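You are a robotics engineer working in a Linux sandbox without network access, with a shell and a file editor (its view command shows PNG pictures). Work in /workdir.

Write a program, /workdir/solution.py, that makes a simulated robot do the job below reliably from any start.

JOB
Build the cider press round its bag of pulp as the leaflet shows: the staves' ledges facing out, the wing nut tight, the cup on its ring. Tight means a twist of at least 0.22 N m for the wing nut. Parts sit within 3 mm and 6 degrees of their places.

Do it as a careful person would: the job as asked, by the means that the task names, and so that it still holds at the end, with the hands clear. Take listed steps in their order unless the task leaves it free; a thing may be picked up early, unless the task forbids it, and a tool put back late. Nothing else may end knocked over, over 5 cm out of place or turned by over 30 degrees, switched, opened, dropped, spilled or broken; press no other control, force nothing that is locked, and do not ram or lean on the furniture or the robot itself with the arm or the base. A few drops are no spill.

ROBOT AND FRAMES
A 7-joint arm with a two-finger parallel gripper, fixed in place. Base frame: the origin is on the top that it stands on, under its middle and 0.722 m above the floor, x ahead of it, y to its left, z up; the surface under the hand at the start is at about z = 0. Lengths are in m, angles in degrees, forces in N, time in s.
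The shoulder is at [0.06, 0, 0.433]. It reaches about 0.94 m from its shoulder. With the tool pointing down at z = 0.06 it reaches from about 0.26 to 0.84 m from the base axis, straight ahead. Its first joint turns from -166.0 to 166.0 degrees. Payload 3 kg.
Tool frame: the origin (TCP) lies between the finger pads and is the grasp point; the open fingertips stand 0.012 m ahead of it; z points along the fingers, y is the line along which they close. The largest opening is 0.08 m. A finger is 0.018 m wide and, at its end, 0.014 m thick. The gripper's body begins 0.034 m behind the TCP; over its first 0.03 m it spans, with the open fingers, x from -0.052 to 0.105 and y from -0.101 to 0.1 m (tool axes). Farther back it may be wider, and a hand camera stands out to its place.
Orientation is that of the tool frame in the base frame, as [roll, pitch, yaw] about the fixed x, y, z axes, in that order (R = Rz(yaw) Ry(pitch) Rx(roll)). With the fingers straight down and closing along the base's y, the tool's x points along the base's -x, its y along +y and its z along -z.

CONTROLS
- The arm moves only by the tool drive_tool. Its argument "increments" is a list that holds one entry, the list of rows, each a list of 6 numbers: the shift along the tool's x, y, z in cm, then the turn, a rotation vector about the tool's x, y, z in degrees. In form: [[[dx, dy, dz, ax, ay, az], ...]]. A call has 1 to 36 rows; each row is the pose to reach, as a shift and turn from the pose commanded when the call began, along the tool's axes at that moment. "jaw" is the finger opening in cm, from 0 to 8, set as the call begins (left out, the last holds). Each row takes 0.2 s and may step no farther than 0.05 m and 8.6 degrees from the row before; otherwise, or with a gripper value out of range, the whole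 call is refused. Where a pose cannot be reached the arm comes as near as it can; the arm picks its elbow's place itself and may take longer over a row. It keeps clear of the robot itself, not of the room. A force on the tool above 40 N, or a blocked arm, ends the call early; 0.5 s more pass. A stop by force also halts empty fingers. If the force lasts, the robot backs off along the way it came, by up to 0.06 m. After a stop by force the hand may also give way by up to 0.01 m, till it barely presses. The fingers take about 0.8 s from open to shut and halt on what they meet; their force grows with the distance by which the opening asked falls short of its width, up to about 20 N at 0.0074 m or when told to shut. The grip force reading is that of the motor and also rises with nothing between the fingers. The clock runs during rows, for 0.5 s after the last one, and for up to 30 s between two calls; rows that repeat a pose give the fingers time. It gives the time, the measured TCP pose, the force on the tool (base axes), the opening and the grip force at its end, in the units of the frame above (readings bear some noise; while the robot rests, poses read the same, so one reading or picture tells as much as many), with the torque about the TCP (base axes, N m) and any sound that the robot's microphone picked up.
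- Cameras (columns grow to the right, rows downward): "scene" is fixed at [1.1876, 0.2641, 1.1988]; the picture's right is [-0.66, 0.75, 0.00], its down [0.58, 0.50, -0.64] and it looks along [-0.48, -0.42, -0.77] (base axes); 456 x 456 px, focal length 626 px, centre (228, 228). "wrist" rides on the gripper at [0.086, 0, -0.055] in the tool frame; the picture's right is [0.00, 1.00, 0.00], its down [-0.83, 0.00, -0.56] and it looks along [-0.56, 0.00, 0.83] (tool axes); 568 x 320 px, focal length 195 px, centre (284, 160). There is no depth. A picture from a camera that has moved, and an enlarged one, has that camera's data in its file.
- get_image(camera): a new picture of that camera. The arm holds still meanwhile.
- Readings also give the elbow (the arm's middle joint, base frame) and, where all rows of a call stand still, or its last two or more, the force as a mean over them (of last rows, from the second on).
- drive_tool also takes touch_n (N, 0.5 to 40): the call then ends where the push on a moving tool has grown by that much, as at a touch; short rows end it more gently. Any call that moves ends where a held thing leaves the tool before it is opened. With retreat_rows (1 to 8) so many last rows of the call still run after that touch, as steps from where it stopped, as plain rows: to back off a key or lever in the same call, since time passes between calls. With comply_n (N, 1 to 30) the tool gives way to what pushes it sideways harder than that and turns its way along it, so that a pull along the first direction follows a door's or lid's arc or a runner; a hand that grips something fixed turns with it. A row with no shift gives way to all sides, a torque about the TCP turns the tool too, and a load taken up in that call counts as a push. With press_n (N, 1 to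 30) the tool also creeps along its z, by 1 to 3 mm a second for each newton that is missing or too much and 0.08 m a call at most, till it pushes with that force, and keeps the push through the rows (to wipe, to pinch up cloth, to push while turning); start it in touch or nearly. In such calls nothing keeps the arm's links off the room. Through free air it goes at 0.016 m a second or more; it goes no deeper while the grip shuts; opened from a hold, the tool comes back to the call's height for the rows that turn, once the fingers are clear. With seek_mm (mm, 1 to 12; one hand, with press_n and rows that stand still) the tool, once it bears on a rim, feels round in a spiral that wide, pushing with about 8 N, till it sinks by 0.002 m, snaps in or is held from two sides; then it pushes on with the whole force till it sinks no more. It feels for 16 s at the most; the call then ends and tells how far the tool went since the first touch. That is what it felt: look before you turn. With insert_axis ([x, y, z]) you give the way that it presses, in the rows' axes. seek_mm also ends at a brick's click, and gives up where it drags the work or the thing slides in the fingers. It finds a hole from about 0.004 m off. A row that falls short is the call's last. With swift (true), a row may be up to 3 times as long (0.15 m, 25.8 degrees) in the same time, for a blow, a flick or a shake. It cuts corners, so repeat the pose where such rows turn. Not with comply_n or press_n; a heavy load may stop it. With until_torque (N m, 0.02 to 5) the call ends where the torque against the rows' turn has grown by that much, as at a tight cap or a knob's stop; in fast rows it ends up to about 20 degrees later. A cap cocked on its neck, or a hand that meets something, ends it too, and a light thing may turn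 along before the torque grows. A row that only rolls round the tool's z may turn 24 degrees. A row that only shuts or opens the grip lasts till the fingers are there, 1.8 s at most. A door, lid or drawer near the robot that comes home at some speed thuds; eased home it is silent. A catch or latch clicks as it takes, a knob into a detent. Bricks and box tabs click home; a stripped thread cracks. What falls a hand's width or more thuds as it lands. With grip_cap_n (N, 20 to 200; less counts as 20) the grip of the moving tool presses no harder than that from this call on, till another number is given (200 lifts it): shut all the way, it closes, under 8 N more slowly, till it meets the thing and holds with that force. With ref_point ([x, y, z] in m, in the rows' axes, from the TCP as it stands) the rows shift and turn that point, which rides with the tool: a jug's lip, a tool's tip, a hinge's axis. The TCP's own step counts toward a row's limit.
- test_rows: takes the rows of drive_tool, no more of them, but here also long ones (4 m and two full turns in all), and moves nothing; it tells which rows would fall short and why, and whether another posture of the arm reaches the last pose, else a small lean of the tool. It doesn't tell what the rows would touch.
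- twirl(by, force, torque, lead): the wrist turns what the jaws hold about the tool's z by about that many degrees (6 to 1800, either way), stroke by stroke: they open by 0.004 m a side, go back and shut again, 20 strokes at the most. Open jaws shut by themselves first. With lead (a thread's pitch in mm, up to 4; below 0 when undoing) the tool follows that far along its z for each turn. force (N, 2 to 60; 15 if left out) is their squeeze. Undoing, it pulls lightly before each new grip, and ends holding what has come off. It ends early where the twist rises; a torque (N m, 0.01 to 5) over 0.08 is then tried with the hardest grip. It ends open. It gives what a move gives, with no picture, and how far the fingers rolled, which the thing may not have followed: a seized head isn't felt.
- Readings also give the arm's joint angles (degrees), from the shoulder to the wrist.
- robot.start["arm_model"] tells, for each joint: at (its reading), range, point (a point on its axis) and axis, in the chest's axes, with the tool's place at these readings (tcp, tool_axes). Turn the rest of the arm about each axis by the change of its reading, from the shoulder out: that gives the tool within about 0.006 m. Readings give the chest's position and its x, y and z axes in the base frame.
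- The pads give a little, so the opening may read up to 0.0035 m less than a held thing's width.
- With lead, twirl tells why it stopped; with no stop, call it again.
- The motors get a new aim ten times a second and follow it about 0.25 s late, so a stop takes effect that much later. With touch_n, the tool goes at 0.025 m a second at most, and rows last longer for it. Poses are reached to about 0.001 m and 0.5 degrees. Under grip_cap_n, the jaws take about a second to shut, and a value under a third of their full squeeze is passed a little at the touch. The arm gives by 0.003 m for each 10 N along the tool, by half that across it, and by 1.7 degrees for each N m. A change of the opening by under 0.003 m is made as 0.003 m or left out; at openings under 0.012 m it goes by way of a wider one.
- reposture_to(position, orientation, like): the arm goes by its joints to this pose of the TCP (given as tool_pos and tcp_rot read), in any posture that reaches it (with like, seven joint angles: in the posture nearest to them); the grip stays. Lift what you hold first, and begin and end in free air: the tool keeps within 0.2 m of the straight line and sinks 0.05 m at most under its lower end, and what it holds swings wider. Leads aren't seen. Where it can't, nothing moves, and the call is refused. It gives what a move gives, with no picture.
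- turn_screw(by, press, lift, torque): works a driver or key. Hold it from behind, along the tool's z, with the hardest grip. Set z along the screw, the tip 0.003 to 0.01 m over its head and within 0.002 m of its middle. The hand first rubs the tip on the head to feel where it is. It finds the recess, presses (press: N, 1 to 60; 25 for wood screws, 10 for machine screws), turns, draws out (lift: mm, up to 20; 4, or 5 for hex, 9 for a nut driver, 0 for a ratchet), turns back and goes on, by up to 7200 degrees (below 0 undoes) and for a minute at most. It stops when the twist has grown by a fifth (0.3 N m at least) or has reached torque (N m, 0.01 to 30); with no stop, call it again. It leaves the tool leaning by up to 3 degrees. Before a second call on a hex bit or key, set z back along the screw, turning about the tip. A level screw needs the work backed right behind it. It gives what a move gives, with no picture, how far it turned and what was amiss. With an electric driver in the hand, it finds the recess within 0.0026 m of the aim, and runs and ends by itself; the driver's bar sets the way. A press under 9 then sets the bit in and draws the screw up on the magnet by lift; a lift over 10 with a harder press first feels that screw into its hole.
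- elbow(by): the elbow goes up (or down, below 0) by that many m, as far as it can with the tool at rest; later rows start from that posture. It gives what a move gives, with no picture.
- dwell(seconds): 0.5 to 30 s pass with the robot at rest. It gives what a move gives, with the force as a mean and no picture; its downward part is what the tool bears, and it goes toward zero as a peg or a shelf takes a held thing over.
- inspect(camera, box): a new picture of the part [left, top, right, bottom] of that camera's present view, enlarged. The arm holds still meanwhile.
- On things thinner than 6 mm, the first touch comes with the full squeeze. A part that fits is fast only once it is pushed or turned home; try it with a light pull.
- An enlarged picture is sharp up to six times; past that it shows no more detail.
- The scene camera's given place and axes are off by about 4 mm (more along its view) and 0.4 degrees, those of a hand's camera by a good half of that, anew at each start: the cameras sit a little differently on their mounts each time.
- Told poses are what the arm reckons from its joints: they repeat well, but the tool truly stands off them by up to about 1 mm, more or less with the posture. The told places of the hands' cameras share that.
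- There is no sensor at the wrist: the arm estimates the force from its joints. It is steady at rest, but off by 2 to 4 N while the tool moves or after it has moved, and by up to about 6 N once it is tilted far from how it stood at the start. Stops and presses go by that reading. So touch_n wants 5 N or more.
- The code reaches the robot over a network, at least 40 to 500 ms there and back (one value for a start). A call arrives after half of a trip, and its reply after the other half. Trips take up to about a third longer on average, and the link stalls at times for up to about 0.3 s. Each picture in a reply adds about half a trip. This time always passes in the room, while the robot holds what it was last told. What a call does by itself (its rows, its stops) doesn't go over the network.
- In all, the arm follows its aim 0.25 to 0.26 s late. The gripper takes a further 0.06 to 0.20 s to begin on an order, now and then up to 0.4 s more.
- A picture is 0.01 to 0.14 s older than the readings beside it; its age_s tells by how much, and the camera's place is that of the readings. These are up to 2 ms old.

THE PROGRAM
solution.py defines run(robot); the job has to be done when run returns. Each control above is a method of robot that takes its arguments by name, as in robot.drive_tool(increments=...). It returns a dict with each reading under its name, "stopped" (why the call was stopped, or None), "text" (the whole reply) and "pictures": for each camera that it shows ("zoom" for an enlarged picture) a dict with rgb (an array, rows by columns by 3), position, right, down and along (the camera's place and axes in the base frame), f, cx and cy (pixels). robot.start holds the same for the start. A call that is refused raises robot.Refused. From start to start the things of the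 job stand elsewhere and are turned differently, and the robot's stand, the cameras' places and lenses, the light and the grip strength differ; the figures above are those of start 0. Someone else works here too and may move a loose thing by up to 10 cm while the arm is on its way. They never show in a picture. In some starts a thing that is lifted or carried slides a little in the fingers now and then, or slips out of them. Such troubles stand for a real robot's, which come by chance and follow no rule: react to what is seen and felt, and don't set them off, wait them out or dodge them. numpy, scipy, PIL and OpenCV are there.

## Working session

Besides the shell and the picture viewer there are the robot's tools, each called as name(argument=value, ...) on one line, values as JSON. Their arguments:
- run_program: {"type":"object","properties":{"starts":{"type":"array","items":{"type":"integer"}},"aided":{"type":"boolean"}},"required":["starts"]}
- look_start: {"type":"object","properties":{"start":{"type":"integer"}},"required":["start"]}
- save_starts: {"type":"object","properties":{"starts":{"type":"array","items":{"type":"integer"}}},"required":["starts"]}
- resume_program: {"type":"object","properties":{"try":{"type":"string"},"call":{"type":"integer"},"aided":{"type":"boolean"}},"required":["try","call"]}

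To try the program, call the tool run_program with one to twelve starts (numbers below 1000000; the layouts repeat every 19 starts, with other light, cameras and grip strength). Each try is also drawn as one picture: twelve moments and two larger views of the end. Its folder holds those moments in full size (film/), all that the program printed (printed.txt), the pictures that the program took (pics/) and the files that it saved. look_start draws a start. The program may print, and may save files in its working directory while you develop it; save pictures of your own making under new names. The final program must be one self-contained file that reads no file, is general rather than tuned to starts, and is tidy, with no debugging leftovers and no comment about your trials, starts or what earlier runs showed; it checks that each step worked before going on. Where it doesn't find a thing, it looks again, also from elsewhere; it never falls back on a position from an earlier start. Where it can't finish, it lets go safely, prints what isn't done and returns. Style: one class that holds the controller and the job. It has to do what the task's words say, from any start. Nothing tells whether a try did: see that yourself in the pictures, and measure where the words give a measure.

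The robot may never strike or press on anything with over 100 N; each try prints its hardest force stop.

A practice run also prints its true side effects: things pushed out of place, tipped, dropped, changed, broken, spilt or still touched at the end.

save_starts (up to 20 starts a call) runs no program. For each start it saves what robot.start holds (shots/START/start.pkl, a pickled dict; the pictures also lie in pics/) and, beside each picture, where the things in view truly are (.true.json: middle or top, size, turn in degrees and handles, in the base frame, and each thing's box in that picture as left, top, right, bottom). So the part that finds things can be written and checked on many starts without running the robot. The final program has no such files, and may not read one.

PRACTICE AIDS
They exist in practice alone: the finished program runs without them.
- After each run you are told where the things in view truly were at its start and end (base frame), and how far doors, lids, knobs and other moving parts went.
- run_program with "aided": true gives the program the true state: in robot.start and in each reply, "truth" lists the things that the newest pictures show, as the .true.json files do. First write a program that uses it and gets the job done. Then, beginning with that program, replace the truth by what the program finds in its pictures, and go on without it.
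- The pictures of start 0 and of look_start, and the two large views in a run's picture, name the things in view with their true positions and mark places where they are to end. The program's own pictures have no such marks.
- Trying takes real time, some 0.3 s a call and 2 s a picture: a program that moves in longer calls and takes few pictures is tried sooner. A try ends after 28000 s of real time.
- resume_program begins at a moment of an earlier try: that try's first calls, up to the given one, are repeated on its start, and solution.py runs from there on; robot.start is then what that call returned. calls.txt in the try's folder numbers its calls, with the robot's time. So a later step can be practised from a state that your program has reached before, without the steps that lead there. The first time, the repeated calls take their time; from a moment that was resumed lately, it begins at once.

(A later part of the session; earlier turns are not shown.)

run_program(starts=[153,141,138], aided=true)

```text
start 153: the program ran to its end; ended at 1069 s after 728 calls; force stops 0; side effects: none; picture: runs/052_start153/film.png
truly, at the start (base frame, m): press stand middle [0.292, 0.252, 0.12], turned -91.0 degrees; stave middle [0.151, 0.363, 0.062], turned -87.0 degrees; stave middle [0.275, 0.6, 0.062], turned -80.0 degrees; stave middle [0.409, 0.333, 0.062], turned -107.0 degrees; stave middle [0.134, 0.279, 0.062], turned 82.0 degrees; stave middle [0.154, 0.672, 0.062], turned -146.0 degrees; stave middle [0.282, 0.681, 0.062], turned -180.0 degrees; stave middle [0.06, 0.488, 0.007], turned 106.0 degrees; stave middle [0.217, 0.669, 0.062], turned -57.0 degrees; hoop middle [0.419, 0.589, 0.017], turned 19.0 degrees; half plate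 middle [0.198, 0.062, 0.023], turned -91.0 degrees; half plate middle [0.197, -0.02, 0.023], turned -91.0 degrees; packing block middle [0.277, -0.011, 0.019], turned -90.0 degrees; packing block middle [0.323, 0.096, 0.019], turned 6.0 degrees; iron disc middle [0.048, 0.274, 0.006], turned -62.0 degrees; enamel cup middle [0.264, -0.153, 0.027], turned -35.0 degrees
truly, at the end (base frame, m): press stand middle [0.292, 0.252, 0.12], turned -91.0 degrees; stave middle [0.335, 0.236, 0.128], turned 44.0 degrees; stave middle [0.231, 0.281, 0.128], turned -91.0 degrees; stave middle [0.335, 0.321, 0.128], turned 135.0 degrees; stave middle [0.248, 0.238, 0.128], turned -46.0 degrees; stave middle [0.293, 0.339, 0.128], turned 179.0 degrees; stave middle [0.291, 0.219, 0.128], turned -1.0 degrees; stave middle [0.25, 0.323, 0.128], turned -137.0 degrees; stave middle [0.352, 0.279, 0.128], turned 89.0 degrees; hoop middle [0.292, 0.277, 0.166], turned 89.0 degrees; half plate middle [0.198, 0.062, 0.023], turned -91.0 degrees; half plate middle [0.197, -0.02, 0.023], turned -91.0 degrees; packing block middle [0.277, -0.011, 0.019], turned -90.0 degrees; packing block middle [0.323, 0.096, 0.019], turned 6.0 degrees; iron disc middle [0.048, 0.274, 0.006], turned -62.0 degrees; enamel cup middle [0.264, -0.153, 0.027], turned -35.0 degrees
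Setback: a part was not where it had been.
Setback: the hoop slid in the fingers.
Stopped: test over.
Not done: half plate not in its place, half plate not in its place, block not in its place, block not in its place, disc not in its place, wing nut not in its place, cup not in its place, wing nut not tight.

start 141: the program ran to its end; ended at 1344 s after 859 calls; force stops 0; side effects: none; picture: runs/052_start141/film.png
truly, at the start (base frame, m): press stand middle [0.299, 0.347, 0.12], turned -90.0 degrees; stave middle [0.136, 0.78, 0.062], turned -128.0 degrees; stave middle [0.141, 0.672, 0.062], turned -163.0 degrees; stave middle [0.204, 0.812, 0.062], turned 122.0 degrees; stave middle [0.33, 0.568, 0.062], turned -164.0 degrees; stave middle [0.418, 0.543, 0.062], turned 41.0 degrees; stave middle [0.073, 0.464, 0.016], turned -26.0 degrees; stave middle [0.455, 0.426, 0.062], turned -40.0 degrees; stave middle [0.459, 0.619, 0.062], turned -8.0 degrees; hoop middle [0.351, 0.743, 0.017], turned 79.0 degrees; half plate middle [0.12, 0.294, 0.021], turned 89.0 degrees; half plate middle [0.209, 0.074, 0.023], turned -90.0 degrees; packing block middle [0.152, 0.377, 0.019], turned -110.0 degrees; packing block middle [0.389, 0.098, 0.019], turned -105.0 degrees; iron disc middle [0.266, -0.004, 0.015], turned 12.0 degrees; enamel cup middle [0.251, -0.104, 0.027], turned -12.0 degrees
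truly, at the end (base frame, m): press stand middle [0.299, 0.347, 0.12], turned -90.0 degrees; stave middle [0.299, 0.314, 0.128], turned 0.0 degrees; stave middle [0.299, 0.434, 0.128], turned 180.0 degrees; stave middle [0.342, 0.417, 0.128], turned 135.0 degrees; stave middle [0.342, 0.332, 0.128], turned 45.0 degrees; stave middle [0.239, 0.375, 0.128], turned -91.0 degrees; stave middle [0.256, 0.332, 0.128], turned -45.0 degrees; stave middle [0.256, 0.418, 0.128], turned -136.0 degrees; stave middle [0.36, 0.375, 0.128], turned 91.0 degrees; hoop middle [0.299, 0.374, 0.166], turned 90.0 degrees; half plate middle [0.119, 0.294, 0.021], turned 89.0 degrees; half plate middle [0.209, 0.074, 0.023], turned -90.0 degrees; packing block middle [0.152, 0.377, 0.019], turned -110.0 degrees; iron disc middle [0.266, -0.004, 0.015], turned 12.0 degrees; enamel cup middle [0.251, -0.104, 0.027], turned -12.0 degrees; wing nut middle [0.379, -0.04, 0.022], turned 63.0 degrees
Setback: the stave slid in the fingers.
Setback: the stave slid in the fingers.
Setback: the hoop slipped out of the fingers.
Stopped: test over.
Not done: half plate not in its place, half plate not in its place, block not in its place, block not in its place, disc not in its place, wing nut not in its place, cup not in its place, wing nut not tight.

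start 138: the program ran to its end; ended at 2522 s after 1193 calls; force stops 0; side effects: none; picture: runs/052_start138/film.png
truly, at the start (base frame, m): press stand middle [0.393, -0.304, 0.12], turned 180.0 degrees; stave middle [0.862, -0.275, 0.062], turned -173.0 degrees; stave middle [0.84, -0.225, 0.062], turned -105.0 degrees; stave middle [0.498, -0.068, 0.007], turned -13.0 degrees; stave middle [0.55, -0.268, 0.062], turned 109.0 degrees; stave middle [0.74, -0.163, 0.062], turned -74.0 degrees; stave middle [0.841, -0.313, 0.062], turned 47.0 degrees; stave middle [0.569, -0.094, 0.011], turned -44.0 degrees; stave middle [0.397, -0.166, 0.062], turned -17.0 degrees; hoop middle [0.643, -0.407, 0.017], turned 166.0 degrees; half plate middle [0.268, -0.134, 0.023], turned -180.0 degrees; half plate middle [0.144, -0.248, 0.023], turned 102.0 degrees; packing block middle [0.065, -0.343, 0.019], turned -89.0 degrees; packing block middle [0.126, -0.425, 0.019], turned 177.0 degrees; iron disc middle [-0.065, -0.236, 0.015], turned -169.0 degrees; enamel cup middle [0.011, -0.242, 0.027], turned 7.0 degrees
truly, at the end (base frame, m): press stand middle [0.393, -0.304, 0.12], turned 180.0 degrees; stave middle [0.464, -0.262, 0.128], turned 134.0 degrees; stave middle [0.36, -0.304, 0.128], turned -91.0 degrees; stave middle [0.377, -0.347, 0.128], turned -45.0 degrees; stave middle [0.481, -0.304, 0.128], turned 89.0 degrees; stave middle [0.42, -0.365, 0.128], turned 0.0 degrees; stave middle [0.378, -0.261, 0.128], turned -135.0 degrees; stave middle [0.421, -0.244, 0.128], turned -180.0 degrees; stave middle [0.463, -0.348, 0.128], turned 45.0 degrees; hoop middle [0.42, -0.304, 0.166], turned 179.0 degrees; half plate middle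 [0.268, -0.134, 0.022], turned -180.0 degrees; half plate middle [0.144, -0.248, 0.023], turned 102.0 degrees; packing block middle [0.065, -0.343, 0.019], turned -89.0 degrees; iron disc middle [-0.065, -0.236, 0.015], turned -169.0 degrees; enamel cup middle [0.011, -0.242, 0.027], turned 7.0 degrees; wing nut middle [-0.027, -0.348, 0.022], turned -114.0 degrees
Setback: a hoop does not sit as it should.
Stopped: test over.
Not done: half plate not in its place, half plate not in its place, block not in its place, block not in its place, disc not in its place, wing nut not in its place, cup not in its place, wing nut not tight.
```

```bash
cd /workdir; for r in runs/052*; do echo $r; awk '/TRUTH first/{f=1} f' $r/log.txt | grep "TRUTH\|seated\|in seat\|Setback\|feel.*short" | grep -B3 -A0 "TRUTH\|Setback" | grep -v "^--" | sed 's/array//; s/stopped in row//; s/staves r//' | cut -c1-140 | awk '/feel/{sub(/.*force/,"");f=$0;next} /seated/{s=$0;next} /in seat/{sub(/\] \[.*/,"]");i=$0;next} {print $0; print "      ",f,s,i}' ; done
```

```text
runs/052_start138
TRUTH first hoop [([-222.8,  102.3, -111. ])]  [60.4] lug [ 0.05 -0.05]
         
Setback: a hoop does not sit as it should.
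        [-0.1  0.1  1.2]   seated? [ 1.27 -0.15  1.77] 0 0   in seat [ -2.9   0.5 150.6][-0.2  0.2  0.3]
TRUTH 150 hoop [([ 1.5, -0.1, 38. ])]  [61.1] lug [-0.11 -0.  ]
        [-0.5 -0.5  3.4]   seated? [0.45 0.03 2.77] 0 0   in seat [  0.7  -0.  150.8][ 0.  -0.3 -0.2]
TRUTH 149 hoop [([ 1.5, -0.1, 38. ])]  [60.4] lug [-0.08  0.17]
        [0.5 0.1 4.3]   seated? [1.35 0.83 1.47] 0 0   in seat [ -1.9  -0.3 150.9][-0.2 -1.3 -0.7]
TRUTH 150 hoop [([ 1.5, -0.1, 38. ])]  [60.4] lug [-0.1 -0. ]
        [-0.1 -1.2  2.8]   seated? [0.5  0.26 1.08] 0 0   in seat [  0.9   0.  151. ][ 0.2 -0.5  0.1]
TRUTH 149 hoop [([ 0.5, -0.1, 38. ])]  [61.1] lug [-0.08  0.17]
        [0.  0.3 2.5]   seated? [0.5  0.26 1.08] 0 0   in seat [  0.9   0.  151. ][ 0.2 -0.5  0.1]
TRUTH 148 hoop [([ 0.5, -0.1, 38. ])]  [61.1] lug [ 0.05 -0.3 ]
        [ 0.1 -0.2  2.7]   seated? [0.5  0.26 1.08] 0 0   in seat [  0.9   0.  151. ][ 0.2 -0.5  0.1]
TRUTH 150 hoop [([ 0.5, -0.1, 38. ])]  [61.1] lug [0.44 0.21]
        [ 1.1 -0.4  2.3]   seated? [0.5  0.26 1.08] 0 0   in seat [  0.9   0.  151. ][ 0.2 -0.5  0.1]
TRUTH 149 hoop [([ 1.5, -0.1, 38. ])]  [61.1] lug [-0.3  -0.27]
        [ 0.9 -1.8  5.2]   seated? [0.5  0.26 1.08] 0 0   in seat [  0.9   0.  151. ][ 0.2 -0.5  0.1]
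TRUTH 148 hoop [([ 1.5, -0.1, 38. ])]  [61.1] lug [-0.36 -0.12]
        [ 0.6 -1.3  2.8]   seated? [0.5  0.26 1.08] 0 0   in seat [  0.9   0.  151. ][ 0.2 -0.5  0.1]
TRUTH 144.5 hoop [([ 0.5, -0.1, 38. ])]  [61.1] lug [0.47 0.25]
        [1.  0.2 3.5]   seated? [0.5  0.26 1.08] 0 0   in seat [  0.9   0.  151. ][ 0.2 -0.5  0.1]
TRUTH 144.5 hoop [([ 0.5, -0.1, 38. ])]  [61.1] lug [-0.43 -0.12]
        [0.2 0.1 1.3]   seated? [0.5  0.26 1.08] 0 0   in seat [  0.9   0.  151. ][ 0.2 -0.5  0.1]
runs/052_start141
TRUTH first hoop [([-368.5,   51.9, -111. ])]  [61.] lug [ 0.05 -0.05]
         
Setback: the hoop slipped out of the fingers.
        [ 2.2 -1.   2.2]  
TRUTH 150 hoop [([ 0.5,  0.9, 38. ])]  [60.9] lug [-0.1  0. ]
        [ 0.4 -0.8  0.7]   seated? [ 0.53 -0.38  1.27] 0 0   in seat [ -1.1   0.8 150.6][   0.1   -0.1 -179.9]
TRUTH 149 hoop [([ 2.5,  0.9, 38. ])]  [60.9] lug [-0.1 -0. ]
        [ 1.  -0.3  4.1]   seated? [ 0.1  -0.36  2.1 ] 0 0   in seat [  0.3   0.5 150.8][   0.    -0.2 -179.4]
TRUTH 150 hoop [([ 2.5, -0. , 38. ])]  [61.] lug [-0.1  0. ]
        [-0.3 -0.6 -0.1]   seated? [-0.4  -0.91  2.04] 0 0   in seat [  0.8  -0.2 150.7][  0.   -0.2 179.7]
TRUTH 149 hoop [([ 1.5, -0. , 38. ])]  [61.] lug [-0.1  0. ]
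        [ 1.  -0.5  1.7]   seated? [ 0.1  -0.77  2.19] 0 0   in seat [ -0.    0.1 150.7][  0.1  -0.1 179.7]
TRUTH 148 hoop [([ 1.5,  0. , 38. ])]  [61.] lug [-0.1  0. ]
        [1.3 0.3 4. ]   seated? [-0.05  0.13  1.5 ] 0 0   in seat [ -0.5  -0.1 150.6][   0.    -0.1 -180. ]
TRUTH 150 hoop [([ 2.5,  1. , 38. ])]  [61.] lug [-0.1  0. ]
        [ 0.3 -1.   1.2]   seated? [ 0.16 -0.66  1.99] 0 0   in seat [  0.2   0.5 150.8][   0.    -0.1 -179.9]
TRUTH 149 hoop [([ 1.5, -0. , 38. ])]  [61.] lug [-0.11 -0.  ]
        [ 0.4 -0.3  0.4]   seated? [-0.7  -0.34  1.51] 0 0   in seat [ -0.9  -0.5 150.5][   0.   -0. -180.]
TRUTH 148 hoop [([ 1.5, -0. , 38. ])]  [61.] lug [-0.11 -0.  ]
        [ 0.5 -0.3  4.6]   seated? [-0.2   0.12  1.53] 0 0   in seat [ -0.4  -0.  150.6][  0.   -0.1 179.9]
TRUTH 144.5 hoop [([ 3.5, -0. , 38. ])]  [61.] lug [-0.11  0.  ]
        [-0.3 -1.5  2.8]   seated? [ 0.12 -0.65  1.54] 0 0   in seat [  1.4   0.3 150.6][   0.    -0.4 -180. ]
TRUTH 144.5 hoop [([ 0.5, -0. , 38. ])]  [61.] lug [-0.13 -0.  ]
        [ 0.  -0.9  2.4]   seated? [-0.3  -0.06 -0.18] 0 0   in seat [ -0.   -1.5 148.4][  0.6  -0.9 179.6]
runs/052_start153
TRUTH first hoop [([-312.1,  119.9, -111. ])]  [59.4] lug [ 0.06 -0.06]
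         
Setback: a part was not where it had been.
         
TRUTH 150 hoop [([ 0.5, -0.6, 38. ])]  [59.4] lug [-0.1 -0. ]
        [-1.5 -1.3 -0.6]   seated? [-0.49  0.2   1.57] 0 0   in seat [ -1.9  -0.2 150.4][  -0.     0.  -179.9]
TRUTH 149 hoop [([ 0.5, -1.6, 38. ])]  [59.4] lug [-0.1 -0. ]
        [-0.8 -1.8 -0.5]   seated? [-0.39  0.91  0.91] 0 0   in seat [ -1.4  -0.6 150.4][ -0.    0.  179.9]
TRUTH 150 hoop [([ 1.5, -0.5, 38. ])]  [59.5] lug [-0.1  0. ]
        [-0.1 -1.3 -0.3]   seated? [0.41 0.35 1.13] 0 0   in seat [ -0.7   0.5 150.3][   0.   -0. -180.]
TRUTH 149 hoop [([ 1.5, -0.5, 38. ])]  [59.4] lug [-0.1 -0. ]
        [-0.5 -1.3  4.4]   seated? [0.08 0.44 0.97] 0 0   in seat [ -0.5   0.2 150.5][  -0.     0.  -179.7]
TRUTH 148 hoop [([ 2.5,  0.5, 38. ])]  [59.4] lug [-0.1  0. ]
        [0.1 0.4 2.1]   seated? [0.59 0.32 0.61] 0 0   in seat [ -0.1   0.6 150.5][   0.    -0.1 -179.7]
TRUTH 150 hoop [([ 1.5, -0.5, 38. ])]  [59.4] lug [-0.1 -0. ]
        [ 0.4 -1.3 -0.9]   seated? [-0.49  0.64  1.42] 0 0   in seat [ -0.6  -0.2 150.4][  0.   -0.1 179.9]
TRUTH 149 hoop [([ 1.5, -0.5, 38. ])]  [59.5] lug [-0.1  0. ]
        [-1.1 -1.1 -1.4]   seated? [-0.5   0.74  1.11] 0 0   in seat [ -0.3  -0.1 150.5][  -0.    -0.1 -179.9]
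TRUTH 148 hoop [([ 0.5, -0.6, 38. ])]  [59.4] lug [-0.1 -0. ]
        [ 0.8 -2.   3.1]   seated? [0.09 1.4  0.62] 0 0   in seat [ -1.6  -0.1 150. ][  -0.3   -0.7 -179.9]
TRUTH 144.5 hoop [([ 0.5, -0.5, 38. ])]  [59.5] lug [-0.1  0. ]
        [-0.7 -1.4 -0.6]   seated? [0.11 1.07 0.85] 0 0   in seat [ -1.3   0.4 150.6][ -0.   -0.  179.9]
Setback: the hoop slid in the fingers.
        [-1.9 -2.4 -0.9]   seated? [0.11 1.07 0.85] 0 0   in seat [ -1.3   0.4 150.6][ -0.   -0.  179.9]
TRUTH 144.5 hoop [([ 2.5, -0.4, 38. ])]  [59.6] lug [-0.11  0.  ]
        [-1.1 -2.7  0.2]   seated? [ 0.8   0.43 -2.51] 0 0   in seat [  1.5   0.9 147.5][ 0.9 -0.8  0.5]
```

```bash
cd /workdir; awk '/TRUTH first/{f=1} f' runs/052_start141/log.txt | grep -v "swing\|feel" | sed -n 38,62p | cut -c1-130; grep -n "def paramfit" -A25 dev/devlib.py | cut -c1-200; grep -n "def make_shape" -A62 dev/p1_geom.py | cut -c1-200
```

```text
   [view 209]
  stand moved [ 0.09  0.28 -0.06 -0.07  0.1   0.24] support 0.78 205.15
   [view 210]
  line up [-0.83  0.04 -0.67] [ 0.1  -0.14 -0.03]
  held hoop change [-0.04  0.08 -0.17  2.33  1.06  0.01] support [0.63, 0.7] 28.57 0.0137
   [view 211]
  stand moved [ 0.03 -0.18  0.36  0.21 -0.07  0.31] support 0.79 205.04
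   [view 212]
  line up [0.34 0.54 1.14] [-0.36 -0.08 -0.04]
  seated? [ 0.53 -0.38  1.27] 0 0
  stand moved [-0.2   0.02 -0.66 -0.2  -0.21 -0.27] support 0.83 222.05
   [view 213]
   [view 214]
  in seat [ -1.1   0.8 150.6][   0.1   -0.1 -179.9] [0.82, 0.81] 94.19
TRUTH 150 hoop [array([ 0.5,  0.9, 38. ])] staves r [60.9] lug [-0.1  0. ]
  held hoop change [ 0.02  0.02  0.16 -1.01  3.69  2.08] support [0.69, 0.72] 43.32 0.0137
   [view 215]
  drop seat caution 1.0 room 0.009 [  45.   25.   18.  126.  -20.   41. -192.]
  held hoop change [ 0.04  0.08 -0.16 -0.54  2.42  1.69] support [0.71, 0.66] 43.27 0.0137
   [view 216]
  stand moved [ 0.31 -0.07 -0.03  0.01 -0.24  1.84] support 0.82 215.44
   [view 217]
  held hoop change [-0.01 -0.06  0.06  2.15 -1.46 -2.77] support [0.67, 0.69, 0.69, 0.7] 32.12 0.0137
   [view 218]
  stand moved [-0.09 -0.01  0.31  0.02  0.32  1.54] support 0.79 209.83
28:def paramfit(G,make,P,free,thing,views,iters=3,reach=0.002,prior=2.0,show=True):
29-    """dev: fit shape parameters together with pose and per-view errors"""
30-    globals().update({k:G[k] for k in ('edge_profiles','edge_peaks','lever','twisted','pose','depth_in')})
31-    from scipy.spatial import cKDTree
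32-    for it in range(iters):
33-        thing.shape=S=make(P); D=[]
34-        for k in free:
35-            Q=dict(P); Q[k]+=0.02; S2=make(Q); d,i=cKDTree(S2.mid).query(S.mid); dd=(S2.mid[i]-S.mid)/0.02; dd[d>1e-4]=0; D.append(dd@thing.pose[:3,:3].T)
36-        found=[e for e in (edge_profiles(v,thing,[],reach) for v in views) if e]; B=[]
37-        for k,e in enumerate(found):
38-            c=e.view.pose; own=-lever(e,c[:3,3])@np.kron(np.eye(2),c[:3,:3])
39-            B.append(np.c_[np.array([np.sum(d[e.index]*e.across,1) for d in D]).T*prior,lever(e,thing.pose[:3,3])*[.005,.005,.005,.02,.02,.05],np.kron(np.eye(len(found))[k],own*[.0005,.0005,.0005,.
40-        A=np.concatenate(B); off,st=(np.concatenate(p) for p in zip(*map(edge_peaks,found))); x=np.zeros(A.shape[1]); r=np.arange(len(A))
41-        for w in (.5,.4,.3,.2,.15,.15):
42-            L=st**2*np.exp(-.5*((off-(A@x)[:,None])/(w*reach))**2); b=L.argmax(1); W=A.T*L[r,b]/.0004**2; H=W@A+np.eye(len(x)); x=np.linalg.solve(H,W@off[r,b])
43-        for k,v in zip(free,x): P[k]+=v*prior
44-        n=len(free); thing.pose=twisted(thing.pose,x[n:n+6]*[.005,.005,.005,.02,.02,.05])
45-        for k,e in enumerate(found): e.view.pose=e.view.pose@twisted(np.eye(4),x[n+6+6*k:n+12+6*k]*[.0005,.0005,.0005,.001,.001,.001])
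46-    thing.shape=make(P); sd=np.sqrt(np.diag(np.linalg.inv(H)))*prior
47-    if show: print(' '.join('%s=%.2f(%.2f)'%(k,P[k],s) for k,s in zip(free,sd)))
48-def unpack(G,d,mount=None):
49-    v=G['Record'](told=d['told'],pose=d['told'] if mount is None else d['told']@mount,f=d['f'],centre=d['centre'],size=d['size'],image=d['image'].astype(np.float32),blockers=[],mask=None)
50-    v.tool=v.told@G['inverse'](G['CAMERA'])
51-    v.blockers=[G['Record'](shape=G['finger_shape'](d.get('width',80)),pose=v.tool)]
52-    return v
53-def survey(G,s):
105:def make_shape(solids, unseen=(), circles=(), piece=6, grain=4, above=-np.inf):
106-    """Planes, short edge pieces and skin points of solids, the points in patches round fewer marks.
107-
108-    The unseen solids give no edges; circles (x, z, radius, facing up 1 or down -1) add some.
109-    """
110-    planes, first, edges, rims, faces, corners, core = [], [], [], [], [], [], []
111-    for index, solid in enumerate([*solids, *unseen]):
112-        solid = np.asarray(solid) * MM
113-        hull = ConvexHull(solid)
114-        first.append(len(planes))
115-        planes.extend(np.unique(hull.equations.round(7), axis=0))
116-        corners.extend(solid[hull.vertices])
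117-        core.extend(np.concatenate(np.linspace(solid.mean(0) + 0 * solid, solid, 5)[:4]))
118-        for i, (face, beside) in enumerate(zip(hull.simplices, hull.neighbors)):
119-            for k, j in enumerate(beside):
120-                n1, n2 = hull.equations[[i, j], :3]
121-                a, b = solid[np.delete(face, k)]
122-                if j > i and n1 @ n2 < 0.9:
123-                    rims.extend(np.linspace(a, b, int(2 * np.linalg.norm(b - a) / (grain * MM)) + 2))
124-                if j > i and n1 @ n2 < 0.9999 and index < len(solids):
125-                    count = max(1, round(np.linalg.norm(b - a) / (piece * MM)))
126-                    edges += [(a + (b - a) * (s + 0.5) / count, (b - a) / (2 * count), n1, n2)
127-                              for s in range(count)]
128-            a, b, c = solid[face]
129-            count = int(np.linalg.norm([a - b, b - c, c - a], axis=1).max() / (grain * MM)) + 1
130-            u, v = np.triu_indices(count + 1)
131-            faces.extend(a + np.outer(u, b - a) / count + np.outer(count - v, c - a) / count)
132-    shape = Record(planes=np.array(planes), first=np.array(first), corners=np.array(corners),
133-                   core=thinned(np.array(core), 4 * MM))
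134-    edges = np.array(edges).reshape(-1, 4, 3)
135-    for out, other in ((2, 3), (3, 2)):
136-        out, other = edges[:, out], edges[:, other]
137-        inward = unit(out * np.sum(out * other, 1, keepdims=True) - other)
138-        edges = edges[depth_in(shape, edges[:, 0] + (0.3 * inward + 0.1 * out) * MM).min(1) > 0]
139-    for x, z, radius, facing in circles:
140-        count = max(12, round(2 * np.pi * radius / piece))
141-        edges = np.r_[edges, [(np.array([x, 0, z]) * MM + radius * MM * heading(a),
142-                               heading(a + 90) * np.pi * radius * MM / count, facing * Z, facing * Z)
143-                              for a in np.arange(count) * 360 / count]]
144-    shape.mid, shape.half, shape.n1, shape.n2 = edges.transpose(1, 0, 2)
145-    creased = np.sum(shape.n1 * shape.n2, 1) < 0.87
146-    shape.sharp, shape.inward = creased | (shape.n1 == shape.n2).all(1), -(shape.n1 + shape.n2) * creased[:, None]
147-    shape.skin = np.r_[thinned(np.array(rims), grain * MM / 2), thinned(np.array(faces), grain * MM)]
148-    sides = np.split(shape.planes, first[1:])
149-    shape.sides = np.stack([np.resize(side, (max(map(len, sides)), 4)) for side in sides], 1)
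150-    shape.skin = shape.skin[shape.skin[:, 2] > above * MM]
151-    shape.marks = thinned(shape.skin, PATCH)
152-    shape.patch = cKDTree(shape.marks).query(shape.skin)[1]
153-    shape.low, shape.high = shape.corners.min(0), shape.corners.max(0)
154-    shape.centre = (shape.low + shape.high) / 2
155-    shape.radius = np.linalg.norm(shape.corners - shape.centre, axis=1).max()
156-    return shape
157-
158-
159-def thinned(points, cell):
160-    return points[np.unique(np.round(points / cell), axis=0, return_index=True)[1]]
161-
162-
163-def hidden(shape, at, eye, points):
164-    """Which of the points the shape, standing at that pose, hides from the eye."""
165-    back = inverse(at)
166-    eye, points = carry(back, eye), carry(back, points)
167-    ray = points - eye
```

```bash
cd /workdir && export OMP_NUM_THREADS=1 OPENBLAS_NUM_THREADS=1; python3 dev/t_views.py 052_start141 2 1.5 211 -211 214 -214
```

```text
(no output)
```

View /workdir/pics/views.png

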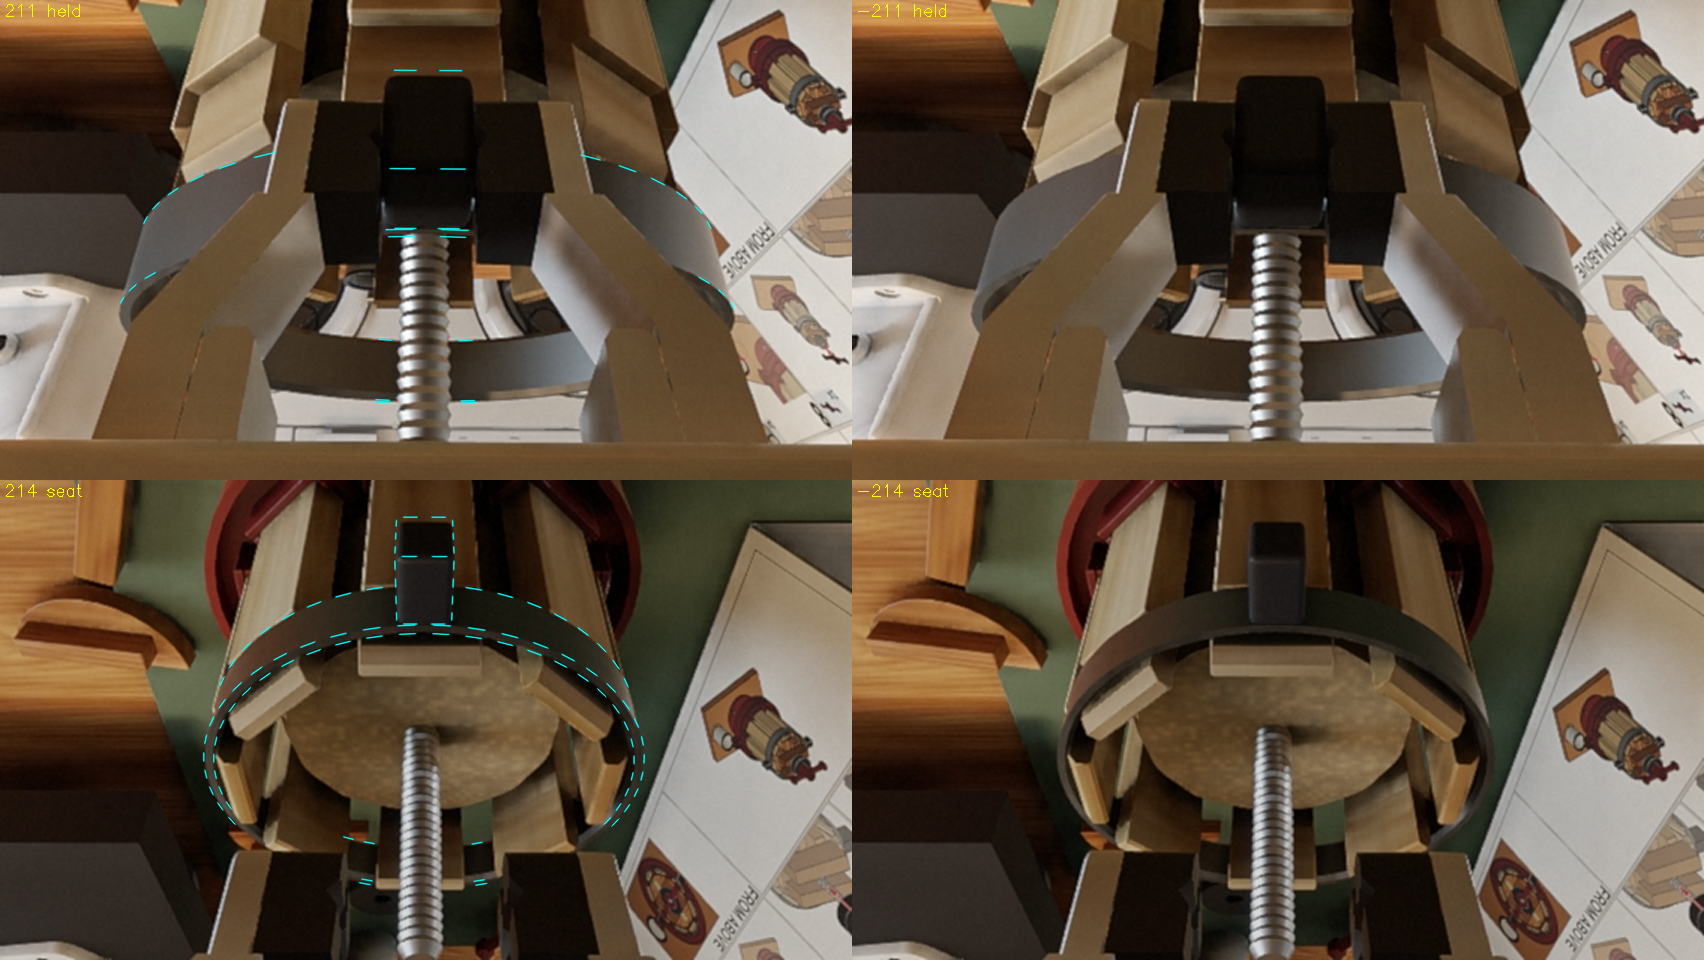

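```bash
cd /workdir && grep -h "^\['" runs/052_start141/log.txt | cut -c1-700; cat > dev/t_hoopfit.py <<'EOF'
import sys; sys.path.insert(0,'/workdir/dev')
from t_views import *
def make(P):
    return make_shape([*tube(P['ri'],P['ro'],0,P['h'],48),*around([box(P['ro'],P['end'],-P['w'],P['w'],P['z0'],P['z1'])],2)])
rng=np.random.default_rng(0)
for r in sys.argv[2:]:
    run=glob.glob('runs/%s*'%r)[0]; sets={}
    lines=open(run+'/log.txt').read().split('\n'); 
    for f in sorted(glob.glob(run+'/v*.pk')):
        d=pickle.load(open(f,'rb')); n=int(f[-6:-3])
        if d['tag']==sys.argv[1] and any(t[0]=='hoop' for t in d['things']): sets.setdefault('a',[]).append(n)
    if not sets: continue
    V=[getview(run,n) for n in sets['a'][:4]]; h=next(t for t in V[-1][1] if t.name=='hoop'); others=[t for t in V[-1][1]+V[-1][2] if t is not h]
    st=next(t for t in others if t.name=='stand'); views=[v[0] for v in V]
    ep=G['edge_profiles']; G['edge_profiles']=lambda v,t,o,reach: ep(v,t,others,reach)
    P=dict(ri=65.3,ro=68.5,h=16,end=90,w=7,z0=0,z1=16); print(r,show(inverse(st.pose)@h.pose),end=' ')
    paramfit(G,make,P,['ri','ro','h','end','w'],h,views,iters=4,reach=0.003,show=False); paramfit(G,make,P,['ri','ro','h','end','w'],h,views,iters=2,reach=0.0015); G['edge_profiles']=ep
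    print('     ->',show(inverse(st.pose)@h.pose),np.round(edge_support(h,views,others),2))
EOF
export OMP_NUM_THREADS=1 OPENBLAS_NUM_THREADS=1; (timeout 500 python3 -u dev/t_hoopfit.py final 050_start145 050_start147 050_start148 050_start150 050_start154 > /tmp/h1.txt 2>&1 & timeout 500 python3 -u dev/t_hoopfit.py confirm 050_start145 050_start147 050_start148 050_start150 050_start154  > /tmp/h2.txt 2>&1; wait); cat /tmp/h1.txt; echo; cat /tmp/h2.txt
```

```text
['press stand', 'stave', 'hoop', 'half plate', 'packing block', 'iron disc', 'enamel cup'] [{'name': 'hoop', 'centre': [0.351, 0.743, 0.017], 'size': [0.18, 0.137, 0.016], 'yaw': 79.0, 'tilt': 0, 'foot_top_z': [0.009, 0.025]}]
050_start145 [  1.7   1.4 147.8][ 0.4 -1.1  0.9] ri=66.14(0.13) ro=68.95(0.13) h=15.84(0.16) end=89.99(0.23) w=6.08(0.10)
     -> [  0.8   1.5 148.2][ 0.5 -0.   0.8] [  0.86 429.43]
050_start147 [ -1.2  -0.  150. ][0.4 0.4 0. ] ri=66.04(0.13) ro=68.75(0.13) h=16.31(0.18) end=89.86(0.19) w=6.13(0.09)
     -> [ -0.9  -0.3 149.1][ 0.2  0.1 -0.2] [  0.8  458.09]
050_start148 [  0.2  -0.6 149.9][  0.6   0.5 179.8] ri=66.41(0.13) ro=69.07(0.13) h=16.11(0.13) end=90.12(0.21) w=5.75(0.08)
     -> [  0.2  -0.5 148.3][  0.3  -0.1 179.8] [  0.87 499.38]
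050_start150 [  2.1  -0.4 147.6][  0.8   0.8 179.2] ri=66.13(0.12) ro=68.72(0.12) h=15.79(0.18) end=89.67(0.23) w=6.35(0.10)
     -> [  2.1  -0.1 148. ][  0.4   0.5 179.9] [  0.84 385.17]

050_start145 [-343.3   72.3    0.6][  -0.1   -0.1 -167.5] ri=65.91(0.61) ro=68.70(0.64) h=13.76(0.54) end=90.21(0.89) w=7.04(0.14)
     -> [-343.5   72.2    0.2][  -0.6   -2.4 -167.3] [  0.82 151.21]
050_start147 [-329.4   85.6    0.2][  -0.1   -0.  -171.7] ri=66.96(0.63) ro=69.55(0.65) h=16.38(0.24) end=90.93(0.87) w=6.83(0.11)
     -> [-332.4   85.    -2. ][   0.2    0.3 -171.6] [  0.79 159.73]
050_start148 [-219.5  136.2    0.1][ -0.   -0.  -79.2] ri=66.24(0.64) ro=69.00(0.66) h=16.54(0.26) end=89.26(0.88) w=7.02(0.12)
     -> [-219.7  136.5   -0.3][ -0.1  -0.1 -79.1] [  0.72 159.7 ]
050_start150 [-317.2  122.6   -0.6][ -0.1  -0.  -17.6] ri=66.07(0.53) ro=68.50(0.56) h=16.19(0.16) end=88.57(0.76) w=7.01(0.11)
     -> [-318.2  123.    -0.8][ -0.   -0.1 -17.6] [  0.85 186.88]
050_start154 [ -59.7 -319.5   -3.4][  1.6   0.  -69.6] ri=66.27(0.12) ro=67.47(0.44) h=16.74(0.24) end=89.75(0.37) w=7.05(0.09)
     -> [ -59.2 -320.9   -4.2][  1.5  -0.  -69.6] [  0.76 168.54]
```

```bash
cd /workdir && cat > dev/t_hoop2.py <<'EOF'
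import sys; sys.path.insert(0,'/workdir/dev')
from t_views import *
import re
rng=np.random.default_rng(0)
def mk(ri,ro,end,w): return make_shape([*tube(ri,ro,0,16,48),*around([box(ro,end,-w,w,0,16)],2)])
S=[mk(65.3,68.5,90,7),mk(66,68.5,90,7),mk(66.1,68.6,89.5,6.6)]
run=glob.glob('runs/%s*'%sys.argv[1])[0]; n=None; held=None
for l in open(run+'/log.txt'):
    if '[view' in l: n=int(l.split()[1][:-1])
    if 'line up' in l: held=n-1
    if l.startswith('TRUTH') and 'first' not in l:
        v,T,O,tag=getview(run,n)
        if tag!='seat': continue
        st=next(t for t in O if t.name=='stand'); out=[]
        for s in S:
            t=make_thing('hoop',T[0].pose); t.shape=s; refit(t,[v],O,leeway(1.5,1,.7,2),rng); refit(t,[v],O,leeway(1.5,1,.7,2),rng); out.append('%s %.2f'%(((inverse(st.pose)@t.pose)[:3,3]*1000).round(1),t.support))
        v,T,O,tag=getview(run,held); st=next(t for t in O if t.name=='stand')
        for s in S[:2]:
            t=make_thing('hoop',T[0].pose); t.shape=s; refit(t,[v],O,leeway_in_hand(v.tool,t.pose[:3,3],1.5,2.5),rng); out.append('H%s %.2f'%(((inverse(st.pose)@t.pose)[:3,3]*1000).round(1),t.support))
        print(re.search(r'\(\[(.*?)\]',l).group(1)[:11],'|',*out)
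EOF
export OMP_NUM_THREADS=1 OPENBLAS_NUM_THREADS=1; (timeout 500 python3 -u dev/t_hoop2.py 052_start141 > /tmp/h1.txt 2>&1 & timeout 500 python3 -u dev/t_hoop2.py 052_start153  > /tmp/h2.txt 2>&1; wait); cat /tmp/h1.txt; echo; cat /tmp/h2.txt
```

```text
 0.5,  0.9, | [ -1.2   0.8 150.7] 0.82 [ -0.    0.8 149.8] 0.83 [  0.3   0.8 149.5] 0.83 H[ -0.3   0.3 178. ] 0.70 H[ -1.6   0.6 178.5] 0.72
 2.5,  0.9, | [  0.3   0.5 150.8] 0.82 [  1.6   0.5 149.8] 0.83 [  1.9   0.6 149.6] 0.84 H[  1.5  -0.1 175.7] 0.70 H[  1.7  -0.2 175.6] 0.68
 2.5, -0. , | [  0.8  -0.2 150.7] 0.82 [  2.   -0.2 149.8] 0.83 [  2.3  -0.3 149.5] 0.85 H[  1.6   0.1 175.7] 0.72 H[  1.9  -0.1 175.5] 0.74
 1.5, -0. , | [ -0.1   0.1 150.7] 0.81 [  1.2   0.1 149.7] 0.83 [  1.5   0.1 149.4] 0.83 H[  1.6  -0.1 175.5] 0.72 H[  1.6  -0.2 175.5] 0.72
 1.5,  0. , | [ -0.6  -0.1 150.6] 0.78 [  0.7  -0.1 149.6] 0.80 [  1.   -0.1 149.4] 0.81 H[  1.7  -0.4 175.8] 0.70 H[  1.6  -0.3 175.8] 0.73
 2.5,  1. , | [  0.2   0.5 150.8] 0.81 [  1.5   0.5 149.8] 0.83 [  1.8   0.5 149.6] 0.84 H[  0.9  -0.5 175.5] 0.71 H[  1.1  -0.4 175.5] 0.73
 1.5, -0. , | [ -1.   -0.5 150.5] 0.79 [  0.3  -0.5 149.6] 0.81 [  0.7  -0.5 149.4] 0.82 H[  0.2   0.  176.6] 0.72 H[  0.5   0.2 176.5] 0.77
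 1.5, -0. , | [ -0.4  -0.  150.6] 0.78 [  0.9  -0.1 149.6] 0.80 [  1.2  -0.1 149.4] 0.81 H[  1.3  -0.3 176.3] 0.72 H[  1.8  -0.3 176.1] 0.74
 3.5, -0. , | [  1.4   0.3 150.6] 0.78 [  2.7   0.3 149.6] 0.80 [  3.1   0.3 149.4] 0.81 H[  1.5  -0.7 175.8] 0.73 H[  2.3  -0.6 175.5] 0.76
 0.5, -0. , | [  0.4  -1.8 148.1] 0.69 [  1.9  -1.7 147.3] 0.70 [  2.3  -1.8 147.2] 0.71 H[ -1.9   0.3 176.7] 0.79 H[ -1.1   0.4 176.5] 0.81

 0.5, -0.6, | [ -2.   -0.2 150.4] 0.83 [ -0.8  -0.2 149.4] 0.84 [ -0.5  -0.2 149.2] 0.86 H[ -0.5   0.5 176.4] 0.75 H[ -0.6   0.5 176.4] 0.75
 0.5, -1.6, | [ -1.4  -0.6 150.5] 0.84 [ -0.3  -0.6 149.5] 0.85 [ -0.   -0.6 149.2] 0.87 H[ -0.7   0.3 177.3] 0.72 H[ -0.4   0.4 177.1] 0.74
 1.5, -0.5, | [ -0.7   0.5 150.3] 0.84 [  0.3   0.5 149.4] 0.84 [  0.6   0.5 149.2] 0.87 H[  0.6  -0.1 176.5] 0.71 H[  0.7  -0.2 176.4] 0.74
 1.5, -0.5, | [ -0.5   0.2 150.5] 0.84 [  0.6   0.2 149.5] 0.84 [  0.9   0.2 149.3] 0.86 H[  0.7  -0.3 175.9] 0.75 H[  1.1  -0.3 175.7] 0.76
 2.5,  0.5, | [ -0.2   0.6 150.6] 0.86 [  0.9   0.6 149.6] 0.85 [  1.2   0.6 149.4] 0.88 H[  1.   -0.2 175.9] 0.76 H[  1.4  -0.1 175.7] 0.73
 1.5, -0.5, | [ -0.6  -0.2 150.5] 0.84 [  0.5  -0.3 149.5] 0.85 [  0.8  -0.2 149.2] 0.87 H[  0.4   0.5 176.5] 0.74 H[  0.8   0.6 176.3] 0.75
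 1.5, -0.5, | [ -0.4  -0.1 150.6] 0.83 [  0.7  -0.1 149.6] 0.85 [  1.1  -0.1 149.3] 0.86 H[  0.8   0.3 175.7] 0.77 H[  1.2   0.4 175.4] 0.76
 0.5, -0.6, | [ -1.3  -0.3 150.5] 0.86 [ -0.2  -0.3 149.5] 0.86 [  0.1  -0.3 149.2] 0.88 H[  0.5  -0.1 176.1] 0.76 H[  1.1   0.  175.9] 0.77
 0.5, -0.5, | [ -1.3   0.4 150.6] 0.86 [ -0.2   0.3 149.6] 0.86 [  0.2   0.4 149.3] 0.87 H[  0.5   0.1 176.6] 0.77 H[  1.3   0.2 176.3] 0.78
 2.5, -0.4, | [  1.6   0.9 147.7] 0.71 [  1.9   0.9 146.5] 0.74 [  1.7   0.6 147.1] 0.75 H[ -0.   -0.4 176.7] 0.88 H[  0.3  -0.4 176.1] 0.91
```

```bash
cd /workdir && python3 - <<'EOF'
import sys; sys.path.insert(0,'/workdir/dev')
from ed import *
sub('p8_job',"def insert(self, way, sink=0.004):","def insert(self, way):")
sub('p8_job','''        Where it bears on a rim it is lifted and tried a little aside, mostly along the camera's line of sight.
        """
''','''        Where it bears on a rim it is lifted and tried a little aside, mostly along the camera's line of sight.
        The hoop is hardly pressed down: it would tip the staves and slip past their ledges.
        """
        sink = 0.001 if self.held.name == "hoop" else 0.004
''')
sub('p8_job','''if part.name in ("half plate", "block", "cup"):''','''if part.name in ("hoop", "half plate", "block", "cup"):''')
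sub('p4_shapes',"[*tube(65.3, 68.5, 0, 16, 48), *around([box(68.5, 90, -7, 7, 0, 16)], 2)]","[*tube(66.1, 68.6, 0, 16, 48), *around([box(68.6, 89.6, -6.8, 6.8, 0, 16)], 2)]")
sub('p4b_grips',"shift(66.9)","shift(67.3)")
sub('p4b_grips','(0, 0, 148.5), 180','(0, 0, 149.2), 180')
EOF
grep -n "is_green" dev/*.py | cut -c1-160; grep -n "def survey_spots" -A50 dev/p6_control.py | cut -c1-190; grep -n "65\.3\|66\.9\|68\.5" dev/p[1-8]*.py | cut -c1-160; ls -d runs/0[1-4]*/ | sed 's/_start.*//' | uniq -c | awk '{printf "%s:%s ",$2,$1}' | sed 's/runs\///g'; ls runs/039*/pics 2>/dev/null | head -3
```

```text
dev/p5_find.py:30:def is_green(rgb):
dev/p5_find.py:53:            green = np.sum([is_green(sample(v, cells)) for v in views] * seen, 0) / (seen.sum(0) + 0.5)
dev/p6_control.py:274:        green = is_green(sample(scene, cells)) & in_frame(scene, cells) & (np.linalg.norm(cells, axis=2) < 1.1)
dev/t_ph2.py:22:        if len(P): g+=list(is_green(sample(v,P[None]))[0])
268:    def survey_spots(self):
269-        """Points of the table to look at: those on or near the mat as the scene camera shows it."""
270-        spots = np.array([(x, y, 0) for x in np.arange(-0.3, 0.95, 0.2) for y in np.arange(-0.9, 0.95, 0.2)])
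271-        spots = spots[(outreach(spots) > 0.13) & (outreach(spots) < 0.9)]
272-        scene = make_view(self.robot.start["pictures"]["scene"])
273-        cells = np.stack([*np.meshgrid(np.arange(-0.5, 1.2, 0.01), np.arange(-1.2, 1.2, 0.01)), np.zeros((240, 170))], -1)
274-        green = is_green(sample(scene, cells)) & in_frame(scene, cells) & (np.linalg.norm(cells, axis=2) < 1.1)
275-        green = cv2.morphologyEx(green.astype(np.uint8), cv2.MORPH_OPEN, np.ones((5, 5)))
276-        if green.sum() > 1000:
277-            spots = spots[cKDTree(cells[green > 0]).query(spots)[0] < 0.19]
278-        return spots
279-
280-    def survey(self, scatter=0.0):
281-        """Pictures of the whole table from above."""
282-        views, spots = [], [spot + self.random.normal(0, scatter, 3) * (X + Y) for spot in self.survey_spots()]
283-        while spots:
284-            here = (self.tool @ CAMERA)[:3, 3]
285-            spot = spots.pop(int(np.argmin([np.linalg.norm((s - here)[:2]) + 0.3 * np.radians(bearing(s - SHOULDER))
286-                                            for s in spots])))
287-            outward = unit((spot - SHOULDER) * (X + Y))
288-            aside = np.array([0, -0.1, 0.1, -0.2, 0.2, 0.3])
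289-            if self.face(spot, [spot + 0.45 * Z + a * outward for a in aside], -6 * np.abs(aside)):
290-                views.append(self.snap())
291-        return views
dev/p4b_grips.py:47:                   pinches(turn(Z, yaw), 14, [(68.5, 90, 0, 16)], (80, 83), (14, 17), FROM_ABOVE, range(-30, 31))],
010:6 011:2 012:3 013:2 014:2 015:2 016:1 017:6 018:1 019:12 020:8 021:10 022:4 023:10 025:1 026:1 027:1 028:12 029:12 030:1 031:1 032:1 033:1 034:1 035:1 036:1 037:1 038:1 039:1 040:12 041:12 042:12 043:12 044:1 045:1 046:1 047:12 048:3 049:1 
```

```bash
cd /workdir && cat > dev/t_cast.py <<'EOF'
import sys; sys.path.insert(0,'/workdir/dev')
from t_run1 import *
out=[]
for R in sorted(glob.glob('/workdir/runs/0*_start*')):
    if not os.path.exists(R+'/pics') or int(os.path.basename(R)[:3]) not in (19,20,21,23,28,29,43,47,50): continue
    try: V=runviews(R,np.eye(4)); 
    except Exception as e: continue
    if len(V)<5: continue
    f=R+'/state01.pk' if not R.endswith('146') else glob.glob('/workdir/runs/*_start127/state01.pk')[0]
    try: d=pickle.load(open(f,'rb')); mat=next(t[1] for t in d['things'] if t[0]=='mat')
    except Exception as e: continue
    f=sorted(glob.glob(R+'/pics/*_scene.json'))[0]; s=json.load(open(f)); s['rgb']=cv2.imread(f[:-4]+'png')[...,::-1]; sc=make_view(s)
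    cells=lattice(mat,.75,.5,.02); loc=carry(inverse(mat),cells); on=(abs(loc[...,0])<.42)&(loc[...,1]<.22)&(loc[...,1]>0); off=((abs(loc[...,0])>.52)|(loc[...,1]>.31))&(loc[...,1]>-.2)&(outreach(cells)<1)
    def col(views,m):
        c=np.concatenate([sample(v,cells)[m&in_frame(v,cells)] for v in views])+8
        return np.median(np.c_[c[:,1]/c[:,0],c[:,1]/c[:,2],c[:,1]],0) if len(c) else np.zeros(3)
    out.append((os.path.basename(R),*col(V,on),*col(V,off),*col([sc],on),*col([sc],off)))
pickle.dump(out,open('/tmp/cast.pk','wb'))
A=np.array([o[1:] for o in out]); print(len(A))
for q in (0,5,25,50,75,95,100): print(q,np.percentile(A,q,0).round(2))
for k in (0,1,6,7):
    for i in np.argsort(A[:,k])[:3]: print(k,out[i][0],A[i].round(2))
EOF
export OMP_NUM_THREADS=1 OPENBLAS_NUM_THREADS=1; time timeout 550 python3 -u dev/t_cast.py; sed -i 's/(68.5, 90, 0, 16)/(68.6, 89.6, 0, 16)/' dev/p4b_grips.py
```

```text
36
0 [  0.84   1.22  84.79   0.62   1.46  89.91   0.84   1.15  62.26   0.68   1.2  112.91]
5 [  0.92   1.27  92.6    0.64   1.49 106.95   0.87   1.24  76.77   0.7    1.29 121.09]
25 [  0.96   1.33 102.82   0.67   1.56 122.3    0.94   1.35  96.27   0.73   1.43 132.56]
50 [  0.99   1.36 111.49   0.7    1.6  136.22   0.98   1.38 105.33   0.75   1.51 145.25]
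75 [  1.01   1.4  127.89   0.71   1.66 152.64   1.01   1.41 117.56   0.78   1.57 156.45]
95 [  1.06   1.42 162.82   0.77   1.69 171.86   1.05   1.43 143.09   0.82   1.65 171.97]
100 [  1.1    1.47 170.26   0.79   1.72 173.73   1.05   1.47 152.93   0.84   1.67 194.69]
0 050_start146 [  0.84   1.43 103.62   0.62   1.69 148.72   0.96   1.29 122.11   0.75   1.43 141.88]
0 043_start118 [  0.87   1.39 103.92   0.63   1.65 135.94   1.02   1.27 115.84   0.77   1.48 157.42]
0 043_start128 [  0.93   1.42  95.75   0.67   1.7  123.32   1.     1.38  98.09   0.69   1.67 130.23]
1 050_start152 [  1.03   1.22 153.5    0.78   1.48 142.57   1.05   1.2  139.88   0.84   1.36 194.69]
1 050_start156 [  1.     1.23 132.31   0.74   1.46 164.83   1.     1.26 142.09   0.76   1.48 168.62]
1 047_start139 [  1.     1.28 162.36   0.73   1.51 173.73   0.96   1.15 110.07   0.74   1.47 142.89]
6 043_start127 [  1.01   1.36  85.5    0.69   1.61 110.78   0.84   1.41  62.26   0.72   1.67 112.91]
6 050_start151 [  0.99   1.35  98.23   0.67   1.66 122.39   0.86   1.41  75.45   0.68   1.64 140.58]
6 050_start153 [  0.95   1.41 106.95   0.67   1.63 122.04   0.87   1.42 106.2    0.75   1.45 144.13]
7 047_start139 [  1.     1.28 162.36   0.73   1.51 173.73   0.96   1.15 110.07   0.74   1.47 142.89]
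7 050_start152 [  1.03   1.22 153.5    0.78   1.48 142.57   1.05   1.2  139.88   0.84   1.36 194.69]
7 050_start156 [  1.     1.23 132.31   0.74   1.46 164.83   1.     1.26 142.09   0.76   1.48 168.62]
real	0m16.925s
user	0m12.019s
sys	0m0.925s
```

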